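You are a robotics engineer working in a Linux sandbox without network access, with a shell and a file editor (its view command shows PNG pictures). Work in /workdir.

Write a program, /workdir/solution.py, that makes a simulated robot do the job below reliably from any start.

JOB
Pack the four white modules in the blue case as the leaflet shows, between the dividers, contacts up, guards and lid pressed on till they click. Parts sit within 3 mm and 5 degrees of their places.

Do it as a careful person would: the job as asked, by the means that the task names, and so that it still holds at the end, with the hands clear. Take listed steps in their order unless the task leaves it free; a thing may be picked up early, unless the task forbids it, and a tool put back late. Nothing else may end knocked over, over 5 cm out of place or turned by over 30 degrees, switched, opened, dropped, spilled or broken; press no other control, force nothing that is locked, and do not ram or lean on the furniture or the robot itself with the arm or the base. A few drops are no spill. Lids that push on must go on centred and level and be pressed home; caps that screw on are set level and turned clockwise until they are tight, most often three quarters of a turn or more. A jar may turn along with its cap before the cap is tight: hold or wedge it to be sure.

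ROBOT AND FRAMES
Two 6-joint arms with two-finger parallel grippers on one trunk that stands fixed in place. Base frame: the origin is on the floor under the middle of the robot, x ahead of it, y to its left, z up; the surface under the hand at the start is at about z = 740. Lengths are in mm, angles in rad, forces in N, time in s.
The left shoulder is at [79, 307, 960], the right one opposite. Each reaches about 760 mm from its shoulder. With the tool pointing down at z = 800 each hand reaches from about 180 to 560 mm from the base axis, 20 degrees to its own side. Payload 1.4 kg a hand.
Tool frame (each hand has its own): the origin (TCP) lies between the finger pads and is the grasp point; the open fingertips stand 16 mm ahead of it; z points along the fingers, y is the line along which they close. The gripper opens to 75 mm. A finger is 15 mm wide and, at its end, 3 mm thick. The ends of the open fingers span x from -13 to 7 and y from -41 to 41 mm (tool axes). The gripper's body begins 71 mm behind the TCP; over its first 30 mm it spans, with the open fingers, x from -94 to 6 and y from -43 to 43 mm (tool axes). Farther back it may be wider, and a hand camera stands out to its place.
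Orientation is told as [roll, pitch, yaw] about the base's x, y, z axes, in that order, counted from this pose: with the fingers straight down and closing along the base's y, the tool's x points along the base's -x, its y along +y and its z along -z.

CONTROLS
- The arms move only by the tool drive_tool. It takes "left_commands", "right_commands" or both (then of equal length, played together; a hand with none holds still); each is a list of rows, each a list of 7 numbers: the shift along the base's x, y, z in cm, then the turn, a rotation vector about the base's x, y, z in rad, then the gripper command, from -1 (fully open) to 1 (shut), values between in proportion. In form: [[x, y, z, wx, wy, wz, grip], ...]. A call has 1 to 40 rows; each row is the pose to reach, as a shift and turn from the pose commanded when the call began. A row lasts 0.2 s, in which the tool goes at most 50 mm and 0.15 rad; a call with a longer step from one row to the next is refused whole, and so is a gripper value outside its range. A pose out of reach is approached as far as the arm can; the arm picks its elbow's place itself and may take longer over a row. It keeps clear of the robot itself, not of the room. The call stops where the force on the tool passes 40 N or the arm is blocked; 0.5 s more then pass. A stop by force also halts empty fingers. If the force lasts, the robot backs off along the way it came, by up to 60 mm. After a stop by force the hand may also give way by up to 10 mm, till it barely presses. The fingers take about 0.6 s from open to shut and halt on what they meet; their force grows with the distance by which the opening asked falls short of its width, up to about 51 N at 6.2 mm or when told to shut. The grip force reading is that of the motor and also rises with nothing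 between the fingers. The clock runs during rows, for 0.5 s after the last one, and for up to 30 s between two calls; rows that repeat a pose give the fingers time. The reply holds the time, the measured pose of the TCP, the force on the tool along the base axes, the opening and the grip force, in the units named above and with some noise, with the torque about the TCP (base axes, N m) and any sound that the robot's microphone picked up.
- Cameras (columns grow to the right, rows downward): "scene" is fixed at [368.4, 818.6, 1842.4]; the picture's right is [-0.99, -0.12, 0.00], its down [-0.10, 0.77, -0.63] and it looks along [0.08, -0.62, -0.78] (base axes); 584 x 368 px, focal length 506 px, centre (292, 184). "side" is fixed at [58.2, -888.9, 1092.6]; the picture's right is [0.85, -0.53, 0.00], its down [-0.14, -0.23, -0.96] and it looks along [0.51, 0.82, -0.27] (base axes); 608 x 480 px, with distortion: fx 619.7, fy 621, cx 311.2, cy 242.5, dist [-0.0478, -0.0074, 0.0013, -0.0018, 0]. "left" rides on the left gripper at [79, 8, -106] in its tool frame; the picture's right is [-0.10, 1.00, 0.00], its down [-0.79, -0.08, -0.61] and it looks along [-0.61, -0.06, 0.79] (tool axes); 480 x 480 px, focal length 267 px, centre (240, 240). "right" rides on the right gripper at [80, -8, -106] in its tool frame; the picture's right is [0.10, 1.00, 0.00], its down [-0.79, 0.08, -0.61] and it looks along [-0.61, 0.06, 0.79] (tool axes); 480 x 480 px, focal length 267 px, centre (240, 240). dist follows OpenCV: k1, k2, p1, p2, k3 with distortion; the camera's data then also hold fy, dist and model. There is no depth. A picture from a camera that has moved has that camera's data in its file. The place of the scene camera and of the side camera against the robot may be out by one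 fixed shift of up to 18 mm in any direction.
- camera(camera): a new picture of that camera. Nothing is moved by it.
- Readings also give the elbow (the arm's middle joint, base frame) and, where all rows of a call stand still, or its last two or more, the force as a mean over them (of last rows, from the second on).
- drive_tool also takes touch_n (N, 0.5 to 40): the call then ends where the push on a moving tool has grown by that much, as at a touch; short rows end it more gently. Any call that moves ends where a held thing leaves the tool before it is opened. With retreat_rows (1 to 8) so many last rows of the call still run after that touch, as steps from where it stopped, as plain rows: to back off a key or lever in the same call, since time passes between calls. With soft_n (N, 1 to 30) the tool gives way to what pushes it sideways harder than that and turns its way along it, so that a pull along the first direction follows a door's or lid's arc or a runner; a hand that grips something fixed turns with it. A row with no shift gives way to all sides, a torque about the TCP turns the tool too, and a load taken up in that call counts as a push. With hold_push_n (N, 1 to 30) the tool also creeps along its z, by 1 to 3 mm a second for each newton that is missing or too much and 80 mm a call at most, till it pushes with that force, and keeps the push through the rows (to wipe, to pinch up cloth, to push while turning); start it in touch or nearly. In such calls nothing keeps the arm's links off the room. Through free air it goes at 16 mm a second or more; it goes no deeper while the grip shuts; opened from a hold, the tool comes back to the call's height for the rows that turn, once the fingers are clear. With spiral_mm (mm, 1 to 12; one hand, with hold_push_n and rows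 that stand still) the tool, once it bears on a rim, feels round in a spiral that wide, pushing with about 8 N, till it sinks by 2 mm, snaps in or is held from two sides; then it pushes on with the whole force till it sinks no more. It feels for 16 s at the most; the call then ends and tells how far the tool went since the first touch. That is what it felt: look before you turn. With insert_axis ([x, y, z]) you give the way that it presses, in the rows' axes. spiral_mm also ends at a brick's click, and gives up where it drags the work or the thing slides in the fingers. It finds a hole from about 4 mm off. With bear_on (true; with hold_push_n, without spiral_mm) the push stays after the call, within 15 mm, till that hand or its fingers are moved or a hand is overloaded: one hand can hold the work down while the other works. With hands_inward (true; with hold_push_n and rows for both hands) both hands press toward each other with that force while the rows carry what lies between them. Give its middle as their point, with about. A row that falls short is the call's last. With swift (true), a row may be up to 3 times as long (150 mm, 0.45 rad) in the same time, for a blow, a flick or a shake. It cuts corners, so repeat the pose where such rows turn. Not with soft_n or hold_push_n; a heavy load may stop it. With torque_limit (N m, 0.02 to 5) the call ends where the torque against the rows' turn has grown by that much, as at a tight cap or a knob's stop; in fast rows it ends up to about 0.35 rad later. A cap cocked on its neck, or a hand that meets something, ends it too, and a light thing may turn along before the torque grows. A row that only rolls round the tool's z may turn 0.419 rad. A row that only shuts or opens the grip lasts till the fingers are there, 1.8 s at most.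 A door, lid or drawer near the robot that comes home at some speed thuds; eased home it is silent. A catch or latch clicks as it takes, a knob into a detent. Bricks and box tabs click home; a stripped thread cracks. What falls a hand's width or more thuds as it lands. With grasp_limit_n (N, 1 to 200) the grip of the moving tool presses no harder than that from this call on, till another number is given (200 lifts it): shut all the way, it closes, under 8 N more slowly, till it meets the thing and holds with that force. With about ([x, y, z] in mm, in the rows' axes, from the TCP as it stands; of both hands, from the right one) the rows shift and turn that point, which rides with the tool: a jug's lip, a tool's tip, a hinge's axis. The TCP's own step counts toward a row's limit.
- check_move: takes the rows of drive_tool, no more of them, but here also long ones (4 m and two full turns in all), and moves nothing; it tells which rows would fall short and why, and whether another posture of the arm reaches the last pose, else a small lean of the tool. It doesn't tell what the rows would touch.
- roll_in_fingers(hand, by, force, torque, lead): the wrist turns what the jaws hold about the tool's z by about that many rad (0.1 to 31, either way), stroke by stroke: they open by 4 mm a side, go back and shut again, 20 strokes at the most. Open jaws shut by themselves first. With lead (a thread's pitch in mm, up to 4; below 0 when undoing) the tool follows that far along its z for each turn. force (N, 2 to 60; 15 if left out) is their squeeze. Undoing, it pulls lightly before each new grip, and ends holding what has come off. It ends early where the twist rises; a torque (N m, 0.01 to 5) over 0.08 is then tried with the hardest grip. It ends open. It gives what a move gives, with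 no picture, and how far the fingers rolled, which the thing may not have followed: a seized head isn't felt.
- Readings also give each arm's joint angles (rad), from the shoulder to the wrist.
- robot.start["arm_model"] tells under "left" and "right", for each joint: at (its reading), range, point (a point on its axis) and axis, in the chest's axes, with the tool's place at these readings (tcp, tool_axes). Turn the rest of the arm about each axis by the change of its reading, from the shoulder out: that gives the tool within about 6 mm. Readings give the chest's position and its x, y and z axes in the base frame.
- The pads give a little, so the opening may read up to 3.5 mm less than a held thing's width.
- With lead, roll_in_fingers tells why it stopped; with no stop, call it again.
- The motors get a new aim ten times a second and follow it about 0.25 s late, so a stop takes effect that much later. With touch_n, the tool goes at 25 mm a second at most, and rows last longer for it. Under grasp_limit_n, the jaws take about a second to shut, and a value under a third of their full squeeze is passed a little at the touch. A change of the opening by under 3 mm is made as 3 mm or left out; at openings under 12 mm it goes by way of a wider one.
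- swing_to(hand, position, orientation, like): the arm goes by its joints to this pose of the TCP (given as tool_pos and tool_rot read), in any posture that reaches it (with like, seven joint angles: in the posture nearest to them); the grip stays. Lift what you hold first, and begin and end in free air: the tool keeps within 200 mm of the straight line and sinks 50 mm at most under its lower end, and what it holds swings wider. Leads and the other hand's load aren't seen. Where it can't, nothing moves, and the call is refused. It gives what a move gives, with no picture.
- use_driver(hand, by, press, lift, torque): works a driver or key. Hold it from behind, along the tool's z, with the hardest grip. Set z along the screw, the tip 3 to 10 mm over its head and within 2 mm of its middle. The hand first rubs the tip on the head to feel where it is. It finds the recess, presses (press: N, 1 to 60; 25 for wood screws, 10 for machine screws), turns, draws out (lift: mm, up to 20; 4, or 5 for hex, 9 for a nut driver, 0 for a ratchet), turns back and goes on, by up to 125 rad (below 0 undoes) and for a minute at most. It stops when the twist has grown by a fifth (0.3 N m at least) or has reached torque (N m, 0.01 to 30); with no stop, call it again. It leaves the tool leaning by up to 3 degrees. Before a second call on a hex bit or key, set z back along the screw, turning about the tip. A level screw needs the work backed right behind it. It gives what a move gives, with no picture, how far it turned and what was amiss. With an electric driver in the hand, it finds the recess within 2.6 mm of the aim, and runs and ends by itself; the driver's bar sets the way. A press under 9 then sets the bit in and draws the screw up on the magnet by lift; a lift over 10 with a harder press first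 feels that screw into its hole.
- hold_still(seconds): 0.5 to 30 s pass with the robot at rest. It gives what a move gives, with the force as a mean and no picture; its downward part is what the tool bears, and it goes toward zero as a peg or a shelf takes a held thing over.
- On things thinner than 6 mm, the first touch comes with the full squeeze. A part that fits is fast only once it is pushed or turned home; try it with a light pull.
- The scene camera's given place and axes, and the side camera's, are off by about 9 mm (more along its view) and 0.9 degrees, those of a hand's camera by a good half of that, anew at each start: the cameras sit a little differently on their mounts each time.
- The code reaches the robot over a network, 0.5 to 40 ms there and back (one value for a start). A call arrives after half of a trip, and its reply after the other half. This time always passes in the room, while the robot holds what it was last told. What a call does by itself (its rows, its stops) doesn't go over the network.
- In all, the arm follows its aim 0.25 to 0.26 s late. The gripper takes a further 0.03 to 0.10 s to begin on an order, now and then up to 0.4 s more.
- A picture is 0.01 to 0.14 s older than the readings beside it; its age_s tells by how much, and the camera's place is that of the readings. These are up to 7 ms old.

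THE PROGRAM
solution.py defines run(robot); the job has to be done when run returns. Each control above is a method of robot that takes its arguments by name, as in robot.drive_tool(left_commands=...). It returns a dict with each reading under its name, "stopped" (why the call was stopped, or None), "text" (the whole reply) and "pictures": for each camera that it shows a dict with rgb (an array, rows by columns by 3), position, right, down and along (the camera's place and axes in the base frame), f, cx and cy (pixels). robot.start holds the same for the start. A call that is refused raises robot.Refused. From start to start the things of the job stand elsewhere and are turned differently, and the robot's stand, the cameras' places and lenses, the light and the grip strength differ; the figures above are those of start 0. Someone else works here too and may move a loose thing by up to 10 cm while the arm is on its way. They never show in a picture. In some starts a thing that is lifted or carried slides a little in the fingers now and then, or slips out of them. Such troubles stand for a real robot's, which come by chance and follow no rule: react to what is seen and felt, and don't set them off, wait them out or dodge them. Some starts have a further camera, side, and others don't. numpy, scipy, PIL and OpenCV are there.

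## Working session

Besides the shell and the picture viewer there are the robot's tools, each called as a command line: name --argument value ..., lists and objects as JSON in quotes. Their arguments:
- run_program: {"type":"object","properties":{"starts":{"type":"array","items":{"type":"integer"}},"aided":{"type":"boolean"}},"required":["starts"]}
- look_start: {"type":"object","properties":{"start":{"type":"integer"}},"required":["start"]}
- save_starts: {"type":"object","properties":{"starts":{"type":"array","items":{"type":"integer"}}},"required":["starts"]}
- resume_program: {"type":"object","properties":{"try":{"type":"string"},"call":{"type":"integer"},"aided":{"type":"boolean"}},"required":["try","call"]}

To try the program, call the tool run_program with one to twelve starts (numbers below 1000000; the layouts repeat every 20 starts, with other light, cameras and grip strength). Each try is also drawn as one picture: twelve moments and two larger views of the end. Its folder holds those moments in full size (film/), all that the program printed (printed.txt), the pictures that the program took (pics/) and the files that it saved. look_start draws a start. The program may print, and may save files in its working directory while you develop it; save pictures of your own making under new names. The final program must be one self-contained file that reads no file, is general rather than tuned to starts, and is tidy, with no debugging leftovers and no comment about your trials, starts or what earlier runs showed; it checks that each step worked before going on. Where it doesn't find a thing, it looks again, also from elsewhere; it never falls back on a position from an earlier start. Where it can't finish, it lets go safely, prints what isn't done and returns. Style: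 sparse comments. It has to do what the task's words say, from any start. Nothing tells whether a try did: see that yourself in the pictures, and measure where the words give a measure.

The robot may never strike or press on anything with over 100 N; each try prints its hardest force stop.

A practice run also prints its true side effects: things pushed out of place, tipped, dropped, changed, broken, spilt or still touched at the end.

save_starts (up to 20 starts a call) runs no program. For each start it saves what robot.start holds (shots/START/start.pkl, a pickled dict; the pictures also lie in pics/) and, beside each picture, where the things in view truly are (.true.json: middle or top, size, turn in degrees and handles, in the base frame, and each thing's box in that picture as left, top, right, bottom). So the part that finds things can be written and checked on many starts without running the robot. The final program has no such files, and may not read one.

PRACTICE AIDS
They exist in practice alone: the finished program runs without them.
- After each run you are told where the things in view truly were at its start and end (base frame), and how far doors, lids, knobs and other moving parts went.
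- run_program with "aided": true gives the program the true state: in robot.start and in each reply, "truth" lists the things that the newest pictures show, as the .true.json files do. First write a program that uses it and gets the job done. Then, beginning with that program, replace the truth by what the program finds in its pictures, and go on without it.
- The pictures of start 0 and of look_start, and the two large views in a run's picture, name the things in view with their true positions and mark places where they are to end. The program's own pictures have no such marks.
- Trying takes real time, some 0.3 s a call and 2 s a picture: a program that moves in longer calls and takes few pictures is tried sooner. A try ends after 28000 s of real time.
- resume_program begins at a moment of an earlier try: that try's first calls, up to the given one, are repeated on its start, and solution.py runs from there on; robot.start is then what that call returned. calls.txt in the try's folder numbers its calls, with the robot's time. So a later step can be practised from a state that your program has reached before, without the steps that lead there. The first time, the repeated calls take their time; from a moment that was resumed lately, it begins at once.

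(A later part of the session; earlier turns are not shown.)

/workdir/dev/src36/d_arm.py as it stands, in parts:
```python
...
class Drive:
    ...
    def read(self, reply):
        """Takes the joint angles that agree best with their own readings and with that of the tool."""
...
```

```bash
cd /workdir && cp -r src dev/src37 && python3 dev/build.py && python3 -c "import ast;ast.parse(open('solution.py').read())" && awk 'length>120' solution.py | wc -l; grep -n "note\|MILLI\|open(\|truth\|print" solution.py; wc solution.py; cat src/a_math.py src/b_shapes.py src/d_arm.py
```

```text
0
1216:def footprint(thing):
1224:    """Least distance of points from a shape's footprint at each place (x, y, yaw)."""
1246:        distance, small = passing(shape, routes, footprint(other)), other.shape in (GUARD, MODULE)
1273:        room = np.min([passing(thing.shape, places, footprint(other)) for other in world.known([thing])], axis=0)
1748:            print(f'Stopped: {mishap}. Not packed:', ', '.join(f'{count} x {name}' for name, count in left.items()))
1750:            print('The case is packed and its lid has clicked.')
 1757 10403 87199 solution.py
"""Packs four modules in the transit case: dividers, modules, guards, lid."""
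import collections
import contextlib
import functools
import itertools
import re

import cv2
import numpy as np
from scipy.linalg import block_diag
from scipy.spatial import ConvexHull
from scipy.spatial.transform import Rotation

TABLE = 740.0
DOWN = np.diag([-1.0, 1.0, -1.0])
norm = np.linalg.norm


class Mishap(Exception):
    """A step did not go as it should."""


class Lost(Mishap):
    """A thing is nowhere to be seen."""


def turn(vector):
    return cv2.Rodrigues(np.array(vector, float))[0]


def turn_vector(matrix):
    return Rotation.from_matrix(matrix).as_rotvec()


def pose(position=(0, 0, 0), axes=np.eye(3)):
    out = np.eye(4)
    out[:3, :3], out[:3, 3] = axes, position
    return out


def flat_pose(x, y, yaw, z=TABLE):
    return pose((x, y, z), turn((0, 0, yaw)))


def above(t, height):
    return pose((0, 0, height)) @ t


def twist(v):
    return pose(v[:3], turn(v[3:]))


def untwist(t):
    return np.r_[t[:3, 3], turn_vector(t[:3, :3])]


def inv(t):
    return pose(-t[:3, :3].T @ t[:3, 3], t[:3, :3].T)


def adjoint(t):
    axes = t[:3, :3]
    return np.block([[axes, np.cross(t[:3, 3], axes.T).T], [np.zeros((3, 3)), axes]])


def apply(t, points):
    return np.asarray(points, float) @ t[:3, :3].T + t[:3, 3]


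def yaw_of(t):
    return np.arctan2(t[1, 0], t[0, 0])


def wrap(angle, period=2 * np.pi):
    return (angle + period / 2) % period - period / 2
GREEN, BLUE, RED, YELLOW, WHITE, GREY, BLACK, BROWN, HAND = range(9)


def box(x, y, z):
    """Corners of a box; a single number stands for a span about zero."""
    spans = [(-s, s) if np.isscalar(s) else s for s in (x, y, z)]
    return np.array(list(itertools.product(*spans)), float)


def both(solids, axis):
    flip = np.where(np.arange(3) == axis, -1, 1)
    return solids + [(corners * flip, colour) for corners, colour in solids]


class Shape:
    """Convex solids of one colour each, with points spread along their edges."""

    def __init__(self, name, solids, spacing=2.5):
        faces, points, tangents = [], [], []
        for corners, _ in solids:
            planes = ConvexHull(corners).equations
            planes = planes[np.unique(planes.round(4) + 0.0, axis=0, return_index=True)[1]]
            faces.append(planes)
            on = np.abs(corners @ planes[:, :3].T + planes[:, 3]) < 1e-3
            for i, j in itertools.combinations(range(len(corners)), 2):
                edge = corners[j] - corners[i]
                length = norm(edge)
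                if (on[i] & on[j]).sum() > 1 and length > 2.9:
                    count = max(1, int((length - 1.5) / spacing))
                    places = 0.5 + (np.arange(count) - (count - 1) / 2) * spacing / length
                    points.extend(corners[i] + places[:, None] * edge)
                    tangents.extend([edge / length] * count)
        most = max(map(len, faces))
        self.name, self.solids = name, solids
        self.planes = np.array([np.vstack([f] + [f[:1]] * (most - len(f))) for f in faces], np.float32)
        self.colours = np.array([colour for _, colour in solids])
        self.corners = np.vstack([corners for corners, _ in solids])
        depth = np.einsum('spk,nk->nsp', self.planes[..., :3], points) + self.planes[..., 3]
        exposed = (depth.max(2) > -0.1).all(1)
        self.points, self.tangents = np.array(points)[exposed], np.array(tangents)[exposed]
        low, high = self.corners.min(0), self.corners.max(0)
        self.centre, self.half, self.height = (low + high) / 2, (high - low) / 2, high[2]
        self.box = box(*zip(low, high))
        self.radius = norm(self.corners - self.centre, axis=1).max()

    def cast(self, origin, rays):
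        """Depth, colour and surface normal where rays from one origin first meet the shape."""
        depth, colour, normal = np.full(len(rays), np.inf), np.zeros(len(rays), int), np.zeros((len(rays), 3))
        near = np.flatnonzero(norm(np.cross(rays, self.centre - origin), axis=1) < self.radius * norm(rays, axis=1))
        if not len(near):
            return depth, colour, normal
        slope = np.einsum('spk,nk->pns', self.planes[..., :3], rays[near].astype(np.float32)) + 1e-9
        t = -(self.planes[..., :3] @ origin + self.planes[..., 3]).T[:, None].astype(np.float32) / slope
        entries = np.where(slope < 0, t, -np.inf)
        enter, leave = entries.max(0), np.where(slope > 0, t, np.inf).min(0)
        enter[(enter >= leave) | (enter < 0)] = np.inf
        solid, rows = enter.argmin(1), np.arange(len(near))
        depth[near], colour[near] = enter[rows, solid], self.colours[solid]
        normal[near] = self.planes[solid, entries[:, rows, solid].argmax(0), :3]
        return depth, colour, normal

    def distance(self, points):
        """How far points lie outside the shape's box; below zero inside."""
        beyond = np.abs(points - self.centre) - self.half
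        return norm(np.maximum(beyond, 0), axis=-1) + np.minimum(beyond.max(-1), 0)


# Each shape stands on z = 0 with its long side along x.
CASE = Shape('case', [(box(106, 53.4, (0, 3)), BLUE)] + both([
    (box(106, (50.4, 53.4), (0, 46.8)), BLUE), (box(110, (52, 57.5), (34.6, 36)), BLUE),
    (box(50, (52, 53.5), (8.6, 25.4)), YELLOW)], 1) + both([
        (box((103, 106), 53.4, (0, 46.8)), BLUE), (box((105, 110), 57.5, (34.6, 36)), BLUE),
        *((box((97.5, 104), y, (0, 46.8)), BLUE) for y in (12.4, (16.4, 51), (-51, -16.4)))], 0))
LONG = Shape('long divider', [(box(2.3, 1.55, (0, 22)), GREY)] + both([(box((2.1, 102), 1.55, (0, 44.6)), GREY)], 0))
CROSS = Shape('cross divider', [(box(49.6, 1.55, (22.2, 44.6)), YELLOW), (box(12.5, 1.55, (0, 22.4)), YELLOW)]
              + both([(box((16.55, 49.6), 1.55, (0, 22.4)), YELLOW)], 0))
MODULE = Shape('module', [(np.vstack([box(47, 14.85, (0, 63.9)), box(45.65, 16.2, (1.35, 62.55))]), WHITE)] + [
    (box((x - 2.35, x + 2.35), 7.4, (63, 64.1)), BROWN) for x in np.arange(-2, 3) * 10.1])
GUARD = Shape('guard', [(box(28, 19.2, (11.2, 12.9)), RED)] + both([(box(28, (16.2, 19.2), (0, 11.5)), RED)], 1))
LID = Shape('lid', [(box(109.5, 57, (0, 40.4)), BLUE),
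                    (np.vstack([box(34.4, 7.7, (57.6, 64.1)), box(34.4, 4.8, (54.7, 67))]), BLACK)] + both([
                        (box((26, 35.4), 7.4, (39, 56)), BLACK), (box((45.7, 100.5), 23.1, (39, 40.5)), WHITE)], 0))
RACK = Shape('rack', [(box(60, 70, (0, 5.2)), GREY)] + [
    (box(39.3, (y + low, y + low + 5.85), (4, 19.8)), BLACK) for y in (-45, 0, 45) for low in (-7.9, 2.05)])
RACK_SLOTS = [(CROSS, pose((0, -45, 8))), (LONG, pose((0, 0, 8))), (LONG, pose((0, 45, 8)))]
FINGERTIP = 16.0


@functools.cache
def hand_shape(opening):
    """The gripper in its tool frame; each finger section is (z, far edge, inner face, outer face)."""
    sections = [(FINGERTIP, -6, 0, 2), (-11, -28, 0, 8), (-45, -56, 2, 22), (-71, -94, 4, 30)]
    rings = [box((far, 6.5), (opening / 2 + inner, opening / 2 + outer), (z, z))[::2]
             for z, far, inner, outer in sections]
    finger = [(np.vstack(rings[k:k + 2]), HAND) for k in range(3)]
    body = [(box((-94, 6), max(54, opening / 2 + 30), (-105, -61)), HAND), (box((-88, -12), 32, (-200, -105)), HAND),
            (box((82, 112), 24, (-140, -110)), HAND)]
    return Shape('hand', both(finger, 1) + body, spacing=5)
JOINTS = [0, 1, 3, 4, 5, 6]
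MASSES = np.array([1.5, 1.0, 0.5, 0.4, 0.8])
USUAL_LOAD = np.array([0, 10, 5, 0, 0, 0])
LAG = np.array([5, 24, 11, 16, 16, 14]) * 1e-3
STRETCHED = 0.85  # With a straighter elbow the joints stray from what a tool pose asks of them.
BACKLASH = np.array([2.0, 0.5, 0.5, 1.0, 2.0, 1.2]) * 1e-3


class Linkage:
    """Geometry of one arm, set out with all joints at zero."""

    def __init__(self, start, side):
        model, hand = start['arm_model'][side], 1 if side == 'left' else -1
        self.limits = np.array(model['range'])[JOINTS] + (0.07, -0.07)
        self.limits[2, 0] = 0.5
        self.base = np.round(np.add(start['chest position'], model['point'][0]))
        outline = np.cumsum([0, 41 + 20j, 264, 245 - 60j, 74, 0])
        self.points = self.base + np.c_[outline.imag, np.zeros(6), outline.real]
        self.axes = np.array([(0, 0, -hand), (0, 1, 0), (0, 1, 0), (0, 1, 0), (-hand, 0, 0), (0, 1, 0)], float)
        self.wrist = np.array([-44, 0, -166.3])
        self.tip = pose(self.points[5], turn((hand * np.pi / 2, 0, 0))) @ pose(-self.wrist)
        self.shoulder, self.links = self.base[2] + outline[1], np.diff(outline[1:5])

    def chain(self, q):
        """Tool pose, and each joint's point and axis."""
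        t, points, axes = np.eye(4), [], []
        for point, axis, angle in zip(self.points, self.axes, q):
            points.append(apply(t, point))
            axes.append(t[:3, :3] @ axis)
            r = turn(axis * angle)
            t = t @ pose(point - r @ point, r)
        return t @ self.tip, np.array(points), np.array(axes)

    def allows(self, q, margin=0.0):
        return (q > self.limits[:, 0] + margin).all() and (q < self.limits[:, 1] - margin).all()

    def solve(self, tool, margin=0.0):
        """Joint angles for a tool pose, elbow up; None where it is out of reach."""
        wrist = apply(tool, self.wrist) - (self.base[0], self.base[1], 0)
        heading = np.arctan2(wrist[1], wrist[0])
        axes = turn((0, 0, -heading)) @ tool[:3, :3]
        pitch = np.arctan2(axes[0, 2], axes[2, 2]) % (2 * np.pi)
        upper, fore, last = self.links
        span = wrist[2] + 1j * np.hypot(*wrist[:2]) - self.shoulder - last * np.exp(1j * pitch)
        cos = (abs(span) ** 2 - abs(upper) ** 2 - abs(fore) ** 2) / (2 * abs(upper) * abs(fore))
        if abs(cos) > 1:
            return None
        elbow = np.arccos(cos) - np.angle(fore / upper)
        shoulder = np.angle(span / (upper + fore * np.exp(1j * elbow)))
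        swing = np.arccos(np.clip(axes[1, 2] * self.tip[1, 2], -1, 1))
        rest = (turn((0, pitch, 0)) @ turn(self.axes[4] * swing)).T @ axes @ self.tip[:3, :3].T
        roll = np.arctan2(rest[0, 2], rest[0, 0]) * self.axes[5, 1]
        q = np.array([heading * self.axes[0, 2], shoulder, elbow, pitch - shoulder - elbow, swing, roll])
        return q if self.allows(q, margin) else None

    def slopes(self, q, point):
        """Motion of a point that rides with the tool, and the tool's turn, for each joint."""
        _, points, axes = self.chain(q)
        return np.vstack([np.cross(axes, point - points).T, axes.T])

    def load(self, q):
        """Torque of the arm's own weight about each joint, N m."""
        tool, points, axes = self.chain(q)
        centres = np.vstack([(points[1:3] + points[2:4]) / 2, points[3:5], apply(tool, (-30, 0, -100))])
        borne = np.triu(np.ones((6, 5)), -1) * MASSES
        levers = borne @ centres - borne.sum(1)[:, None] * points
        return 9.81e-3 * (levers[:, 0] * axes[:, 1] - levers[:, 1] * axes[:, 0])


class Drive:
    """Moves an arm by its joints, and learns how far each of them trails its command."""

    def __init__(self, robot, side):
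        self.robot, self.side, self.linkage = robot, side, Linkage(robot.start, side)
        self.grip, self.slack, self.adrift, self.clicks = -1.0, np.zeros(6), True, 0
        self.other, self.berth = None, 10
        self.q = np.array(robot.start[side + '_joint angles'])[JOINTS]
        self.read(robot.start)
        self.command = self.q.copy()
        self.trail = np.c_[np.zeros(6), LAG, np.zeros(6), np.zeros(6)]
        self.doubt = np.array([np.diag(np.array([0.004, 0.3 * lag, 0.001, 0.001]) ** 2) for lag in LAG])
        self.kick = np.zeros((6, 2))

    def read(self, reply):
        """Takes the joint angles that agree best with their own readings and with that of the tool."""
        side = self.side
        q = np.array(reply[side + '_joint angles'])[JOINTS]
        tool, scale = self.linkage.chain(q)[0], np.repeat([0.12, 1e-3], 3)
        axes = Rotation.from_euler('xyz', reply[side + '_tool_rot']).as_matrix() @ DOWN
        error = np.r_[reply[side + '_tool_pos'] - tool[:3, 3], turn_vector(axes @ tool[:3, :3].T)] / scale
        slopes = self.linkage.slopes(q, tool[:3, 3]) / scale[:, None]
        q = q + np.linalg.solve(slopes.T @ slopes + np.eye(6) / 3e-4 ** 2, slopes.T @ error)
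        self.slack = np.clip(self.slack - (q - self.q), -BACKLASH, BACKLASH)
        self.q, self.width, self.squeeze = q, reply[side + '_gripper_width'], reply[side + '_finger_force']

    def call(self, control, **details):
        try:
            reply = getattr(self.robot, control)(**details)
        except self.robot.Refused as refusal:
            self.adrift = True
            raise Mishap(f'a move of the {self.side} arm was refused') from refusal
        self.read(reply)
        self.other.read(reply)
        self.clicks += len(re.findall('snap|click', ' '.join(re.findall('heard.*', reply['text']))))
        if 'meet the other arm' in reply['text']:
            self.berth = self.other.berth = min(self.berth + 20, 50)
        if reply['stopped'] or 'out of reach' in reply['text']:
            self.command, self.adrift = self.q.copy(), True
            self.other.adrift |= bool(reply['stopped'])
            raise Mishap(f'the {self.side} arm did not get to its aim')

    def features(self, q, ways):
        load = self.linkage.load(q) - USUAL_LOAD
        return np.c_[np.ones(6), ways, load, ways * load * (0, 1, 1, 0, 0, 0)]

    def lead(self, q, ways):
        """Command that leaves the joints at q when they arrive moving these ways (0: at rest)."""
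        return q + (self.features(q, ways) * self.trail).sum(1)

    def anchor(self):
        """Commands the present pose outright, so that the steps which follow start from a known command."""
        self.command, self.adrift = self.q.copy(), False
        tool = self.linkage.chain(self.command)[0]
        angles = Rotation.from_matrix(tool[:3, :3] @ DOWN).as_euler('xyz')
        self.call('swing_to', hand=self.side, position=tool[:3, 3].tolist(), orientation=angles.tolist(),
                  like=np.insert(self.command, 2, 0).tolist())

    def play(self, commands, grip=None, **options):
        self.grip = self.grip if grip is None else grip
        rows, pending = [(self.command, self.linkage.chain(self.command)[0])], list(commands)
        while pending:
            (before, last), tool = rows[-1], self.linkage.chain(pending[0])[0]
            step = untwist(inv(last) @ tool)
            excess = max(norm(step[:3]) / 46, norm(step[3:]) / 0.14, np.abs(pending[0] - before).max() / 0.14)
            if excess > 1:
                pending.insert(0, before + (pending[0] - before) / np.ceil(excess))
            else:
                rows.append((pending.pop(0), tool))
        origin = rows.pop(0)[1]
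        for first in range(0, len(rows), 40):
            part = [[*((t[:3, 3] - origin[:3, 3]) / 10).tolist(), *turn_vector(t[:3, :3] @ origin[:3, :3].T).tolist(),
                     float(self.grip)] for _, t in rows[first:first + 40]]
            self.command, origin = rows[first + len(part) - 1]
            self.call('drive_tool', **{self.side + '_commands': part}, **options)

    def follow(self, path, free=True):
        """Runs through joint poses; in free air the landing refines what is known of the friction."""
        path = np.array([self.q, *path])
        steps = np.diff(path, axis=0)
        ways, run, commands = np.zeros(6), np.zeros(6), []
        for k, step in enumerate(steps):
            ahead = path[min(k + 3, len(steps))] - path[k]
            now = np.where(np.abs(ahead) > 0.002, np.sign(np.where(np.abs(step) > 0.002, step, ahead)), ways)
            if (now != ways).any():
                commands.append(self.lead(path[k], now))
            run = np.where(now == ways, run, 0) + np.abs(step)
            ways = now
            commands.append(self.lead(path[k + 1], ways))
        self.play(commands + commands[-1:])
        if free and not self.adrift and self.q[2] > STRETCHED:
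            features = self.features(self.q, ways)
            surprise = self.command - self.lead(self.q, ways)
            self.doubt[:, 0, 0] += (0.001 * np.minimum(np.abs(steps).sum(), 1)) ** 2
            for j in np.flatnonzero((run > 0.015) & ((self.q - path[0]) * ways > 0.005) & (np.abs(surprise) < 0.04)):
                gain = self.doubt[j] @ features[j] / (features[j] @ self.doubt[j] @ features[j] + 0.002 ** 2)
                self.trail[j] += gain * surprise[j]
                self.doubt[j] -= np.outer(gain, features[j] @ self.doubt[j])

    def nudge(self, change, rest):
        """Small steps of single joints: a short pulse beyond their friction. The others keep their rest."""
        ways, before = np.sign(change), self.q
        rest = np.where(ways, self.lead(before, np.zeros(6)), rest)
        rows, sides = np.arange(6), (ways > 0).astype(int)
        friction = self.lead(before, ways) - self.lead(before, np.zeros(6))
        self.play([rest, rest + 1.25 * friction + ways * self.kick[rows, sides] + 1.4 * change, rest + change])
        short = np.abs(change) - (self.q - before) * ways
        self.kick[rows, sides] += np.where(ways, np.clip(1.2 * short, -0.25 * LAG, 0.3 * LAG), 0)
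        self.kick = np.clip(self.kick, -0.7 * LAG[:, None], 2.5 * LAG[:, None])
```

```bash
cd /workdir && cat src/f_hand.py src/g_world.py
```

```text
SAFE = TABLE + 95
LINK = 50
SHOULDER = np.eye(6)[1]
STIFFNESS = np.array([80, 80, 80, 10, 10, 10]) * 1e3
HAND_BALLS = np.array([(-44, 0, -88, 75), (-48, 0, -150, 55), (97, 0, -125, 36), (-15, 0, -35, 55), (0, 0, 0, 42)])


def tool_pose(position, yaw=0.0, lean=0.0):
    return pose(position, turn((0, 0, yaw)) @ turn((0, -lean, 0)) @ DOWN)


def grip_for(opening):
    return float(np.clip(1 - opening / 37.5, -1, 1))


def gap(balls, others):
    """Least room between two sets of balls; the arms' links have to keep further apart than the rest."""
    room = norm(balls[:, None, :3] - others[:, :3], axis=2) - balls[:, None, 3] - others[:, 3]
    return (room - 75 * np.outer(balls[:, 3] == LINK, others[:, 3] == LINK)).min()


class Hand(Arm):
    """An arm's moves, with whatever it holds."""

    def __init__(self, robot, side, filter_):
        super().__init__(robot, side, filter_)
        self.held = None
        self.home = self.linkage.solve(tool_pose((250, 1.2 * self.linkage.base[1], 960)))

    def holds(self):
        width = self.held.plan.width
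        return max(width - 4, 0.4 * width) < self.width < width + 11

    def cargo(self):
        return apply(self.held.local, self.held.shape.box) if self.held else np.zeros((1, 3))

    def lowest(self, q):
        return apply(self.tool(q), np.vstack([hand_shape(75).corners, self.cargo()]))[:, 2].min()

    def balls(self, q):
        tool, joints, _ = self.linkage.chain(q + self.bias(q))
        links = np.vstack([np.linspace(joints[k], joints[k + 1], 5) for k in (1, 2, 3)])
        centres = np.vstack([links, apply(tool, HAND_BALLS[:, :3]), apply(tool, self.cargo())])
        return np.c_[centres, np.r_[np.full(len(links), LINK), HAND_BALLS[:, 3], np.full(len(self.cargo()), 10)]]

    def lever(self, q):
        """Drop of the tool for each radian of the shoulder."""
        return -self.linkage.slopes(q, self.linkage.chain(q)[0][:3, 3])[2, 1]

    def upward(self, q, height):
        """Joint poses straight up from q; where the reach ends, the shoulder alone lifts on."""
        tool, path, count = self.tool(q), [q], max(1, int(np.ceil(height / 10)))
        for k in range(1, count + 1):
            step = self.solve(above(tool, height * k / count), -0.03)
            path.append(path[-1] - SHOULDER * height / count / self.lever(path[-1]) if step is None else step)
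        return path

    def on_arc(self, tool, height):
        """The pose from which the shoulder alone lowers the tool by that height to this one."""
        q = self.reach(tool)
        return self.tool(q - SHOULDER * height / self.lever(q))

    def reach(self, tool):
        q = self.solve(tool)
        if q is None:
            raise Mishap(f'the {self.side} arm cannot reach its aim')
        return q

    def raised(self, q):
        for _ in range(2):
            q = q - SHOULDER * max(0, SAFE - self.lowest(q)) / self.lever(q)
        return q

    def route(self, goal):
        """Up, across at a safe height and down."""
        up, down = (self.upward(q, SAFE - self.lowest(q)) if self.lowest(q) < SAFE - 3 else [q] for q in (self.q, goal))
        span = down[-1] - up[-1]
        count = int(np.ceil(np.abs(span * (1, 1, 1, 0.7, 0.7, 0.7)).max() / (0.05 if self.held else 0.07))) + 1
        shares = (1 - np.cos(np.pi * np.arange(1, count + 1) / count)) / 2
        return up[1:] + [self.raised(up[-1] + share * span) for share in shares] + down[-2::-1]

    def travel(self, goal):
        path = self.route(goal)
        self.make_room(path)
        self.follow(path)

    def clear_of(self, path):
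        """Whether the other arm can take this path past this one."""
        balls = self.balls(self.q)
        return all(gap(self.other.balls(q), balls) >= self.berth for q in path)

    def make_room(self, path):
        other = self.other
        if np.abs(other.q - other.home).max() > 0.2 and not other.clear_of(path):
            other.follow(other.route(other.home))

    def go(self, tool, height=0, free=True):
        """To a tool pose or so far over it: in a line if that is near, else over everything."""
        goal = self.upward(self.reach(tool), height)[-1]
        tool = self.tool(goal)
        shift = tool[:3, 3] - self.pose[:3, 3]
        if norm(shift[:2]) > 30 or norm(turn_vector(tool[:3, :3] @ self.pose[:3, :3].T)) > 0.25:
            return self.travel(goal)
        path = np.linspace(self.q, goal, int(norm(shift) / 8) + 3)[1:]
        places = np.linspace(self.pose[:3, 3], tool[:3, 3], len(path) + 1)[1:]
        line = [self.solve(pose(place, self.tool(q)[:3, :3])) for place, q in zip(places, path)]
        self.follow([q for q in line[:-1] if q is not None] + [goal], free=free)

    def rise(self, height):
        self.follow(self.upward(self.q, height)[1:], free=False)

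    def open_to(self, opening):
        self.play([self.command] * 2, grip=grip_for(opening))

    def close(self, force):
        for _ in range(4):
            before = self.width
            self.play([self.command] * 2, grip=1.0, grasp_limit_n=force)
            if abs(self.width - before) < 1:
                return

    def align(self, aim, point, tolerance, clear=-9.0):
        """Nudges the wrist till the shoulder's arc leads a point of the tool down to where the aim has it."""
        joints, rest = [1, 3, 4, 5], self.lead(self.q, np.zeros(6))
        for _ in range(7):
            here, lever = apply(self.pose, point), self.lever(self.q)
            slopes = self.linkage.slopes(self.q + self.bias(self.q), here)[[0, 1, 2, 5]][:, joints]
            error = np.r_[apply(aim, point) - here, turn_vector(aim[:3, :3] @ self.pose[:3, :3].T)[2]]
            change = np.zeros(6)
            change[joints] = np.linalg.solve(slopes, error)
            if change[1] * lever < clear:
                change = SHOULDER * (change[1] - (clear + 2) / lever)
            else:
                change *= np.abs(change) * (0, 0, 0, 280, 200, 100) > tolerance
            if not change.any():
                return
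            self.nudge(np.clip(change, -0.03, 0.03), rest)
            rest = self.command

    def sink(self, height, point, force=3.0):
        """Lowers a point of the tool by the shoulder alone; False if it meets more than that force."""
        command = np.where(SHOULDER, self.lead(self.q, SHOULDER) - 0.008, self.lead(self.q, np.zeros(6)))
        for _ in range(8):
            short, lever = apply(self.pose, point)[2] - height, self.lever(self.q)
            room = force * lever / STIFFNESS[1] + self.lead(self.q, SHOULDER)[1] - command[1]
            if short < 0.6 or room < 0.002:
                break
            steps = np.linspace(command, command + SHOULDER * min(max(short / lever, 0.003), room), 3)
            command = steps[-1]
            self.play(steps)
        return apply(self.pose, point)[2] - height < 1.5

    def level(self, height, point):
        rest = self.lead(self.q, np.zeros(6))
        for _ in range(5):
            over = apply(self.pose, point)[2] - height
            if abs(over) < 0.8:
                return
            self.nudge(SHOULDER * over / self.lever(self.q), rest)

    def strain(self, q, ways, force, point):
        """Command for q, with what more it takes for a point of the tool to exert this force."""
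        slopes = self.linkage.slopes(q, apply(self.linkage.chain(q)[0], point))
        return self.lead(q, ways) + force @ slopes[:3] / STIFFNESS

    def bear(self, q, ways, force, point):
        command = self.strain(q, ways, force, point)
        self.play([*np.linspace(self.command, command, 4)[1:], command])

    def push(self, force, point):
        self.bear(self.q, np.array([0, 1, 1, 0, 0, 0]), np.array([0, 0, -force]), point)

    def feed(self, tool, height, point, forces, tolerance=0.8):
        """Moves straight up or down to that height over a tool pose, trying the next force wherever it sticks."""
        base, level, forces = self.solve(tool, -0.06), apply(tool, point)[2], list(forces)
        way = np.sign(level + height - apply(self.pose, point)[2])
        while base is not None:
            now = apply(self.pose, point)[2] - level
            if way * (height - now) < tolerance or not forces:
                return way * (height - now) < tolerance
            step = min(way * (height - now), 14)
            here, there = (self.upward(base, now + way * part)[-1] for part in (0, step))
            self.bear(there, np.sign(there - here) * (np.abs(there - here) > 2e-4 * step), forces[0], point)
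            if way * (apply(self.pose, point)[2] - level - now) < 0.5 * step:
                forces.pop(0)
        return False

    def pinch(self, height):
        """Takes a plate lightly with the fingertips at this height, or higher if it stands much askew between them."""
        for opening in (14, 17.5, 15, 18.5, 16, None):
            self.level(height, TIP)
            self.relax()
            self.close(12)
            askew = self.width > 6.2
            if not opening or self.squeeze < 17 and not askew and abs(apply(self.pose, TIP)[2] - height) < 2:
                return
            height += askew
            self.open_to(opening)

    def tug(self, force):
        """Pulls briefly with this force at the fingertips, and tells how far they rose."""
        before, turning = self.pose[2, 3], force @ self.linkage.slopes(self.q, apply(self.pose, TIP))[:3]
        full = self.strain(self.q, np.sign(turning) * (np.abs(turning) > 100), force, TIP)
        half = (full + self.lead(self.q, np.zeros(6))) / 2
        try:
            self.play([half, full, full, half])
        except Mishap:
            with contextlib.suppress(Mishap):
                self.anchor()
        return self.pose[2, 3] - before

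    def draw_out(self, force):
        """Eases a plate up its slot. Tilted fingers cant it: a light grip and a little push aside let it slide."""
        closing, start, push, lift = self.pose[:3, 1], self.pose[2, 3], 0, 3.0
        aside = closing * (1, 1, 0) * np.clip(10 * closing[2], -1, 1)
        for height in (10, 14, 18, 22):
            while self.pose[2, 3] < start + height:
                if lift > 6 or not self.holds():
                    return False
                # The push is kept just short of what frees the plate, or the hand would spring away with it.
                rose = self.tug(push * aside + (0, 0, lift))
                note('tug', push, lift, rose, self.width)
                push = push + 0.25 if rose < 1 else max(0, push - 0.25 * min(rose, 4))
                if push > 3:
                    push, lift = 0, lift + 0.75
            self.relax()
            # The gripper skips a small change of its order, so the squeeze is raised in steps.
            for step in (25, 40, force):
                if self.squeeze < 45:
                    self.close(step)
            while self.pose[2, 3] < start + 22:
                if self.tug(np.array([0, 0, 4.0])) < 2.5:
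                    break
            else:
                return True
            self.relax()
            self.close(12)
            push = 0
        return False

    def relax(self):
        self.play(np.linspace(self.command, self.lead(self.q, np.zeros(6)), 4)[1:])
Hint = collections.namedtuple('Hint', 'pose information pull')


class World:
    """The things of the job and what the hand cameras tell about them."""

    def __init__(self, robot):
        self.robot, self.filter = robot, Filter()
        self.hands = self.left, self.right = [Hand(robot, side, self.filter) for side in ('left', 'right')]
        self.left.other, self.right.other = self.right, self.left
        shapes = [CASE, LID, RACK, CROSS, LONG, LONG] + [MODULE] * 4 + [GUARD] * 4
        self.things = [Thing(self.filter, shape) for shape in shapes]
        self.case, self.lid, self.rack = self.things[:3]
        self.front, self.ends = None, [0, 0]
        for divider, (_, local) in zip(self.things[3:6], RACK_SLOTS):
            divider.put(self.rack, local, np.array([2, 0.3, 0.3, 0.02, 0.003, 0.005]))

    def known(self, but=()):
        return [thing for thing in self.things if thing.root.known and thing not in but]

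    def family(self, root):
        return [thing for thing in self.things if thing.root is root]

    def remoteness(self, place):
        return min(norm(place - hand.linkage.base[:2]) for hand in self.hands)

    def lose(self, thing):
        thing.put(None, flat_pose(*thing.pose[:2, 3], yaw_of(thing.pose)), LYING)
        thing.known = False

    def snap(self, hand):
        for each in self.hands:
            each.age()
        view = View(self.robot.camera(camera=hand.side)['pictures'][hand.side], hand.camera.pose)
        view.hand = hand
        return view

    def scene(self, view, but=()):
        """Shapes in the camera's frame."""
        view.camera = view.hand.camera.pose
        items = [(hand_shape(round(hand.width)), hand.pose) for hand in self.hands]
        items += [(thing.shape, thing.pose) for thing in self.known(but)]
        return [(shape, inv(view.camera) @ t) for shape, t in items]

    def fit(self, view, things, widen):
        guesses, slopes, floors = zip(*(self.filter.relate(view.hand.camera, thing) for thing in things))
        doubt, slopes = 2 * self.filter.doubt, np.vstack(slopes)
        for thing in things:
            doubt[thing.slots, thing.slots] += (thing.stray * (widen if thing.root is thing else 1)) ** 2
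        items = [(thing.shape, guess) for thing, guess in zip(things, guesses)]
        return fit_together(view, items, slopes @ doubt @ slopes.T + block_diag(*floors), self.scene(view, things))

    def measure(self, view, roots, least=0.6):
        """Fits these things and all that they hold. For each: True if it is there, False if not, None if hidden."""
        things, best = [thing for root in roots for thing in self.family(root)], -1
        for widen in (1, 4):
            trial = self.fit(view, things, widen)
            if share(trial) > best:
                fits, best, stretch = dict(zip(things, trial)), share(trial), widen
            groups = {root: [fits[thing] for thing in self.family(root)] for root in roots}
            if all(share(group) > 0.75 or sum(fit.expected for fit in group) < 20 for group in groups.values()):
                break
        verdicts, camera = {}, view.hand.camera
        moved = [thing for thing, fit in fits.items() if self.filter.surprise(camera, thing, fit) > 22]
        for thing, fit in fits.items():
            group, body = groups[thing.root], fits[thing.root]
            support = max(share(group), share([body]) * (body.expected >= 40))
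            # The long edges of a thing that was pushed lengthwise still fit.
            needed = max(least, 0.7) if thing.root in moved and thing.root.parent is None else least
            if thing.root is not thing:
                group, support = [fit], min(support, share([fit]))
            verdicts[thing] = bool(support >= needed) if sum(each.expected for each in group) >= 20 else None
            thing.fit = fit
        good = [thing for thing, fit in fits.items() if verdicts[thing] and share([fit]) > 0.5]
        for root in {thing.root for thing in good if thing in moved}:
            root.loosen(2 * stretch * root.stray)
        for thing in sorted(good, key=lambda thing: -fits[thing].hits):
            if self.filter.surprise(camera, thing, fits[thing]) < 40:
                self.filter.update(camera, thing, fits[thing])
                thing.sightings += 1
        return verdicts

    def find_fingers(self, hand, views):
        fit = TipFit(views, inv(hand.camera.local), hand.width)
        if fit.found:
            self.filter.update(hand.camera, hand, fit)
        return fit.found

    def find_front(self, view):
        """The bench's near edge, where its green ends."""
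        grid = np.stack(np.meshgrid(np.arange(120, 450, 3.0), np.arange(-200, 200, 10.0), TABLE), -1)[:, :, 0]
        pixels = view.project(apply(inv(view.hand.camera.pose), grid))
        seen = view.inside(pixels)
        green = ((view.likeness(view.sample(pixels), GREEN) > 0.4) & seen).sum(0) > 0.4 * seen.sum(0)
        edges = np.flatnonzero(green[1:] & ~green[:-1] & (seen.sum(0)[:-1] > 12))
        if len(edges):
            self.front = grid[0, edges[0] + 1, 0]

    def find_ends(self, view):
        """How far the bench's green is seen to reach to either side."""
        grid = np.stack(np.meshgrid(np.arange(250, 560, 5.0), np.arange(-800, 800, 5.0), TABLE), -1)[:, :, 0]
        pixels = view.project(apply(inv(view.camera), grid))
        green = (view.likeness(view.sample(pixels), GREEN) > 0.4) & view.inside(pixels)
        _, labels, stats, _ = cv2.connectedComponentsWithStats(green.astype(np.uint8))
        if green.sum() > 500:
            rows = grid[(labels == 1 + stats[1:, 4].argmax()).sum(1) > 20, 0, 1]
            self.ends = [rows.min(initial=self.ends[0]), rows.max(initial=self.ends[1])]

    def study(self, view, shapes=(CASE, RACK, LID, GUARD, MODULE)):
        """Checks the things that lie on the bench, and looks for those whose place is not known."""
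        loose = [thing for thing in self.things if thing.shape in shapes and thing.parent is None]
        if any(thing.known for thing in loose):
            verdicts = self.measure(view, [thing for thing in loose if thing.known])
            for thing in loose:
                thing.known = thing.known and (verdicts[thing] is not False or thing is self.rack)
        for shape in shapes:
            missing = [thing for thing in loose if thing.shape is shape and not thing.known]
            if not missing:
                continue
            whole = Shape(shape.name, [(apply(inv(missing[0].pose) @ part.pose, corners), colour)
                                       for part in self.family(missing[0]) for corners, colour in part.shape.solids])
            for t in Finder(view, whole, self.scene(view)).guesses():
                thing = min(missing, key=lambda thing: norm(thing.pose[:3, 3] - t[:3, 3]))
                if self.adopt(view, thing, t):
                    missing.remove(thing)
                if not missing:
                    break

    def adopt(self, view, thing, t):
        """Takes a thing to lie at this pose if its edges bear that out."""
        camera, before = view.hand.camera, thing.local
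        if thing is not self.rack and abs(wrap(yaw_of(t) - yaw_of(before))) > np.pi / 2:
            t = t @ HALF_TURN
        thing.put(None, t, LYING)
        self.filter.update(camera, thing, Hint(inv(camera.pose) @ t, np.diag([0.04, 0.04, 0, 0, 0, 400]), np.zeros(6)))
        thing.sightings = 0
        if not self.measure(view, [thing], least=0.77)[thing]:
            thing.local, thing.known = before, False
        return thing.known
```

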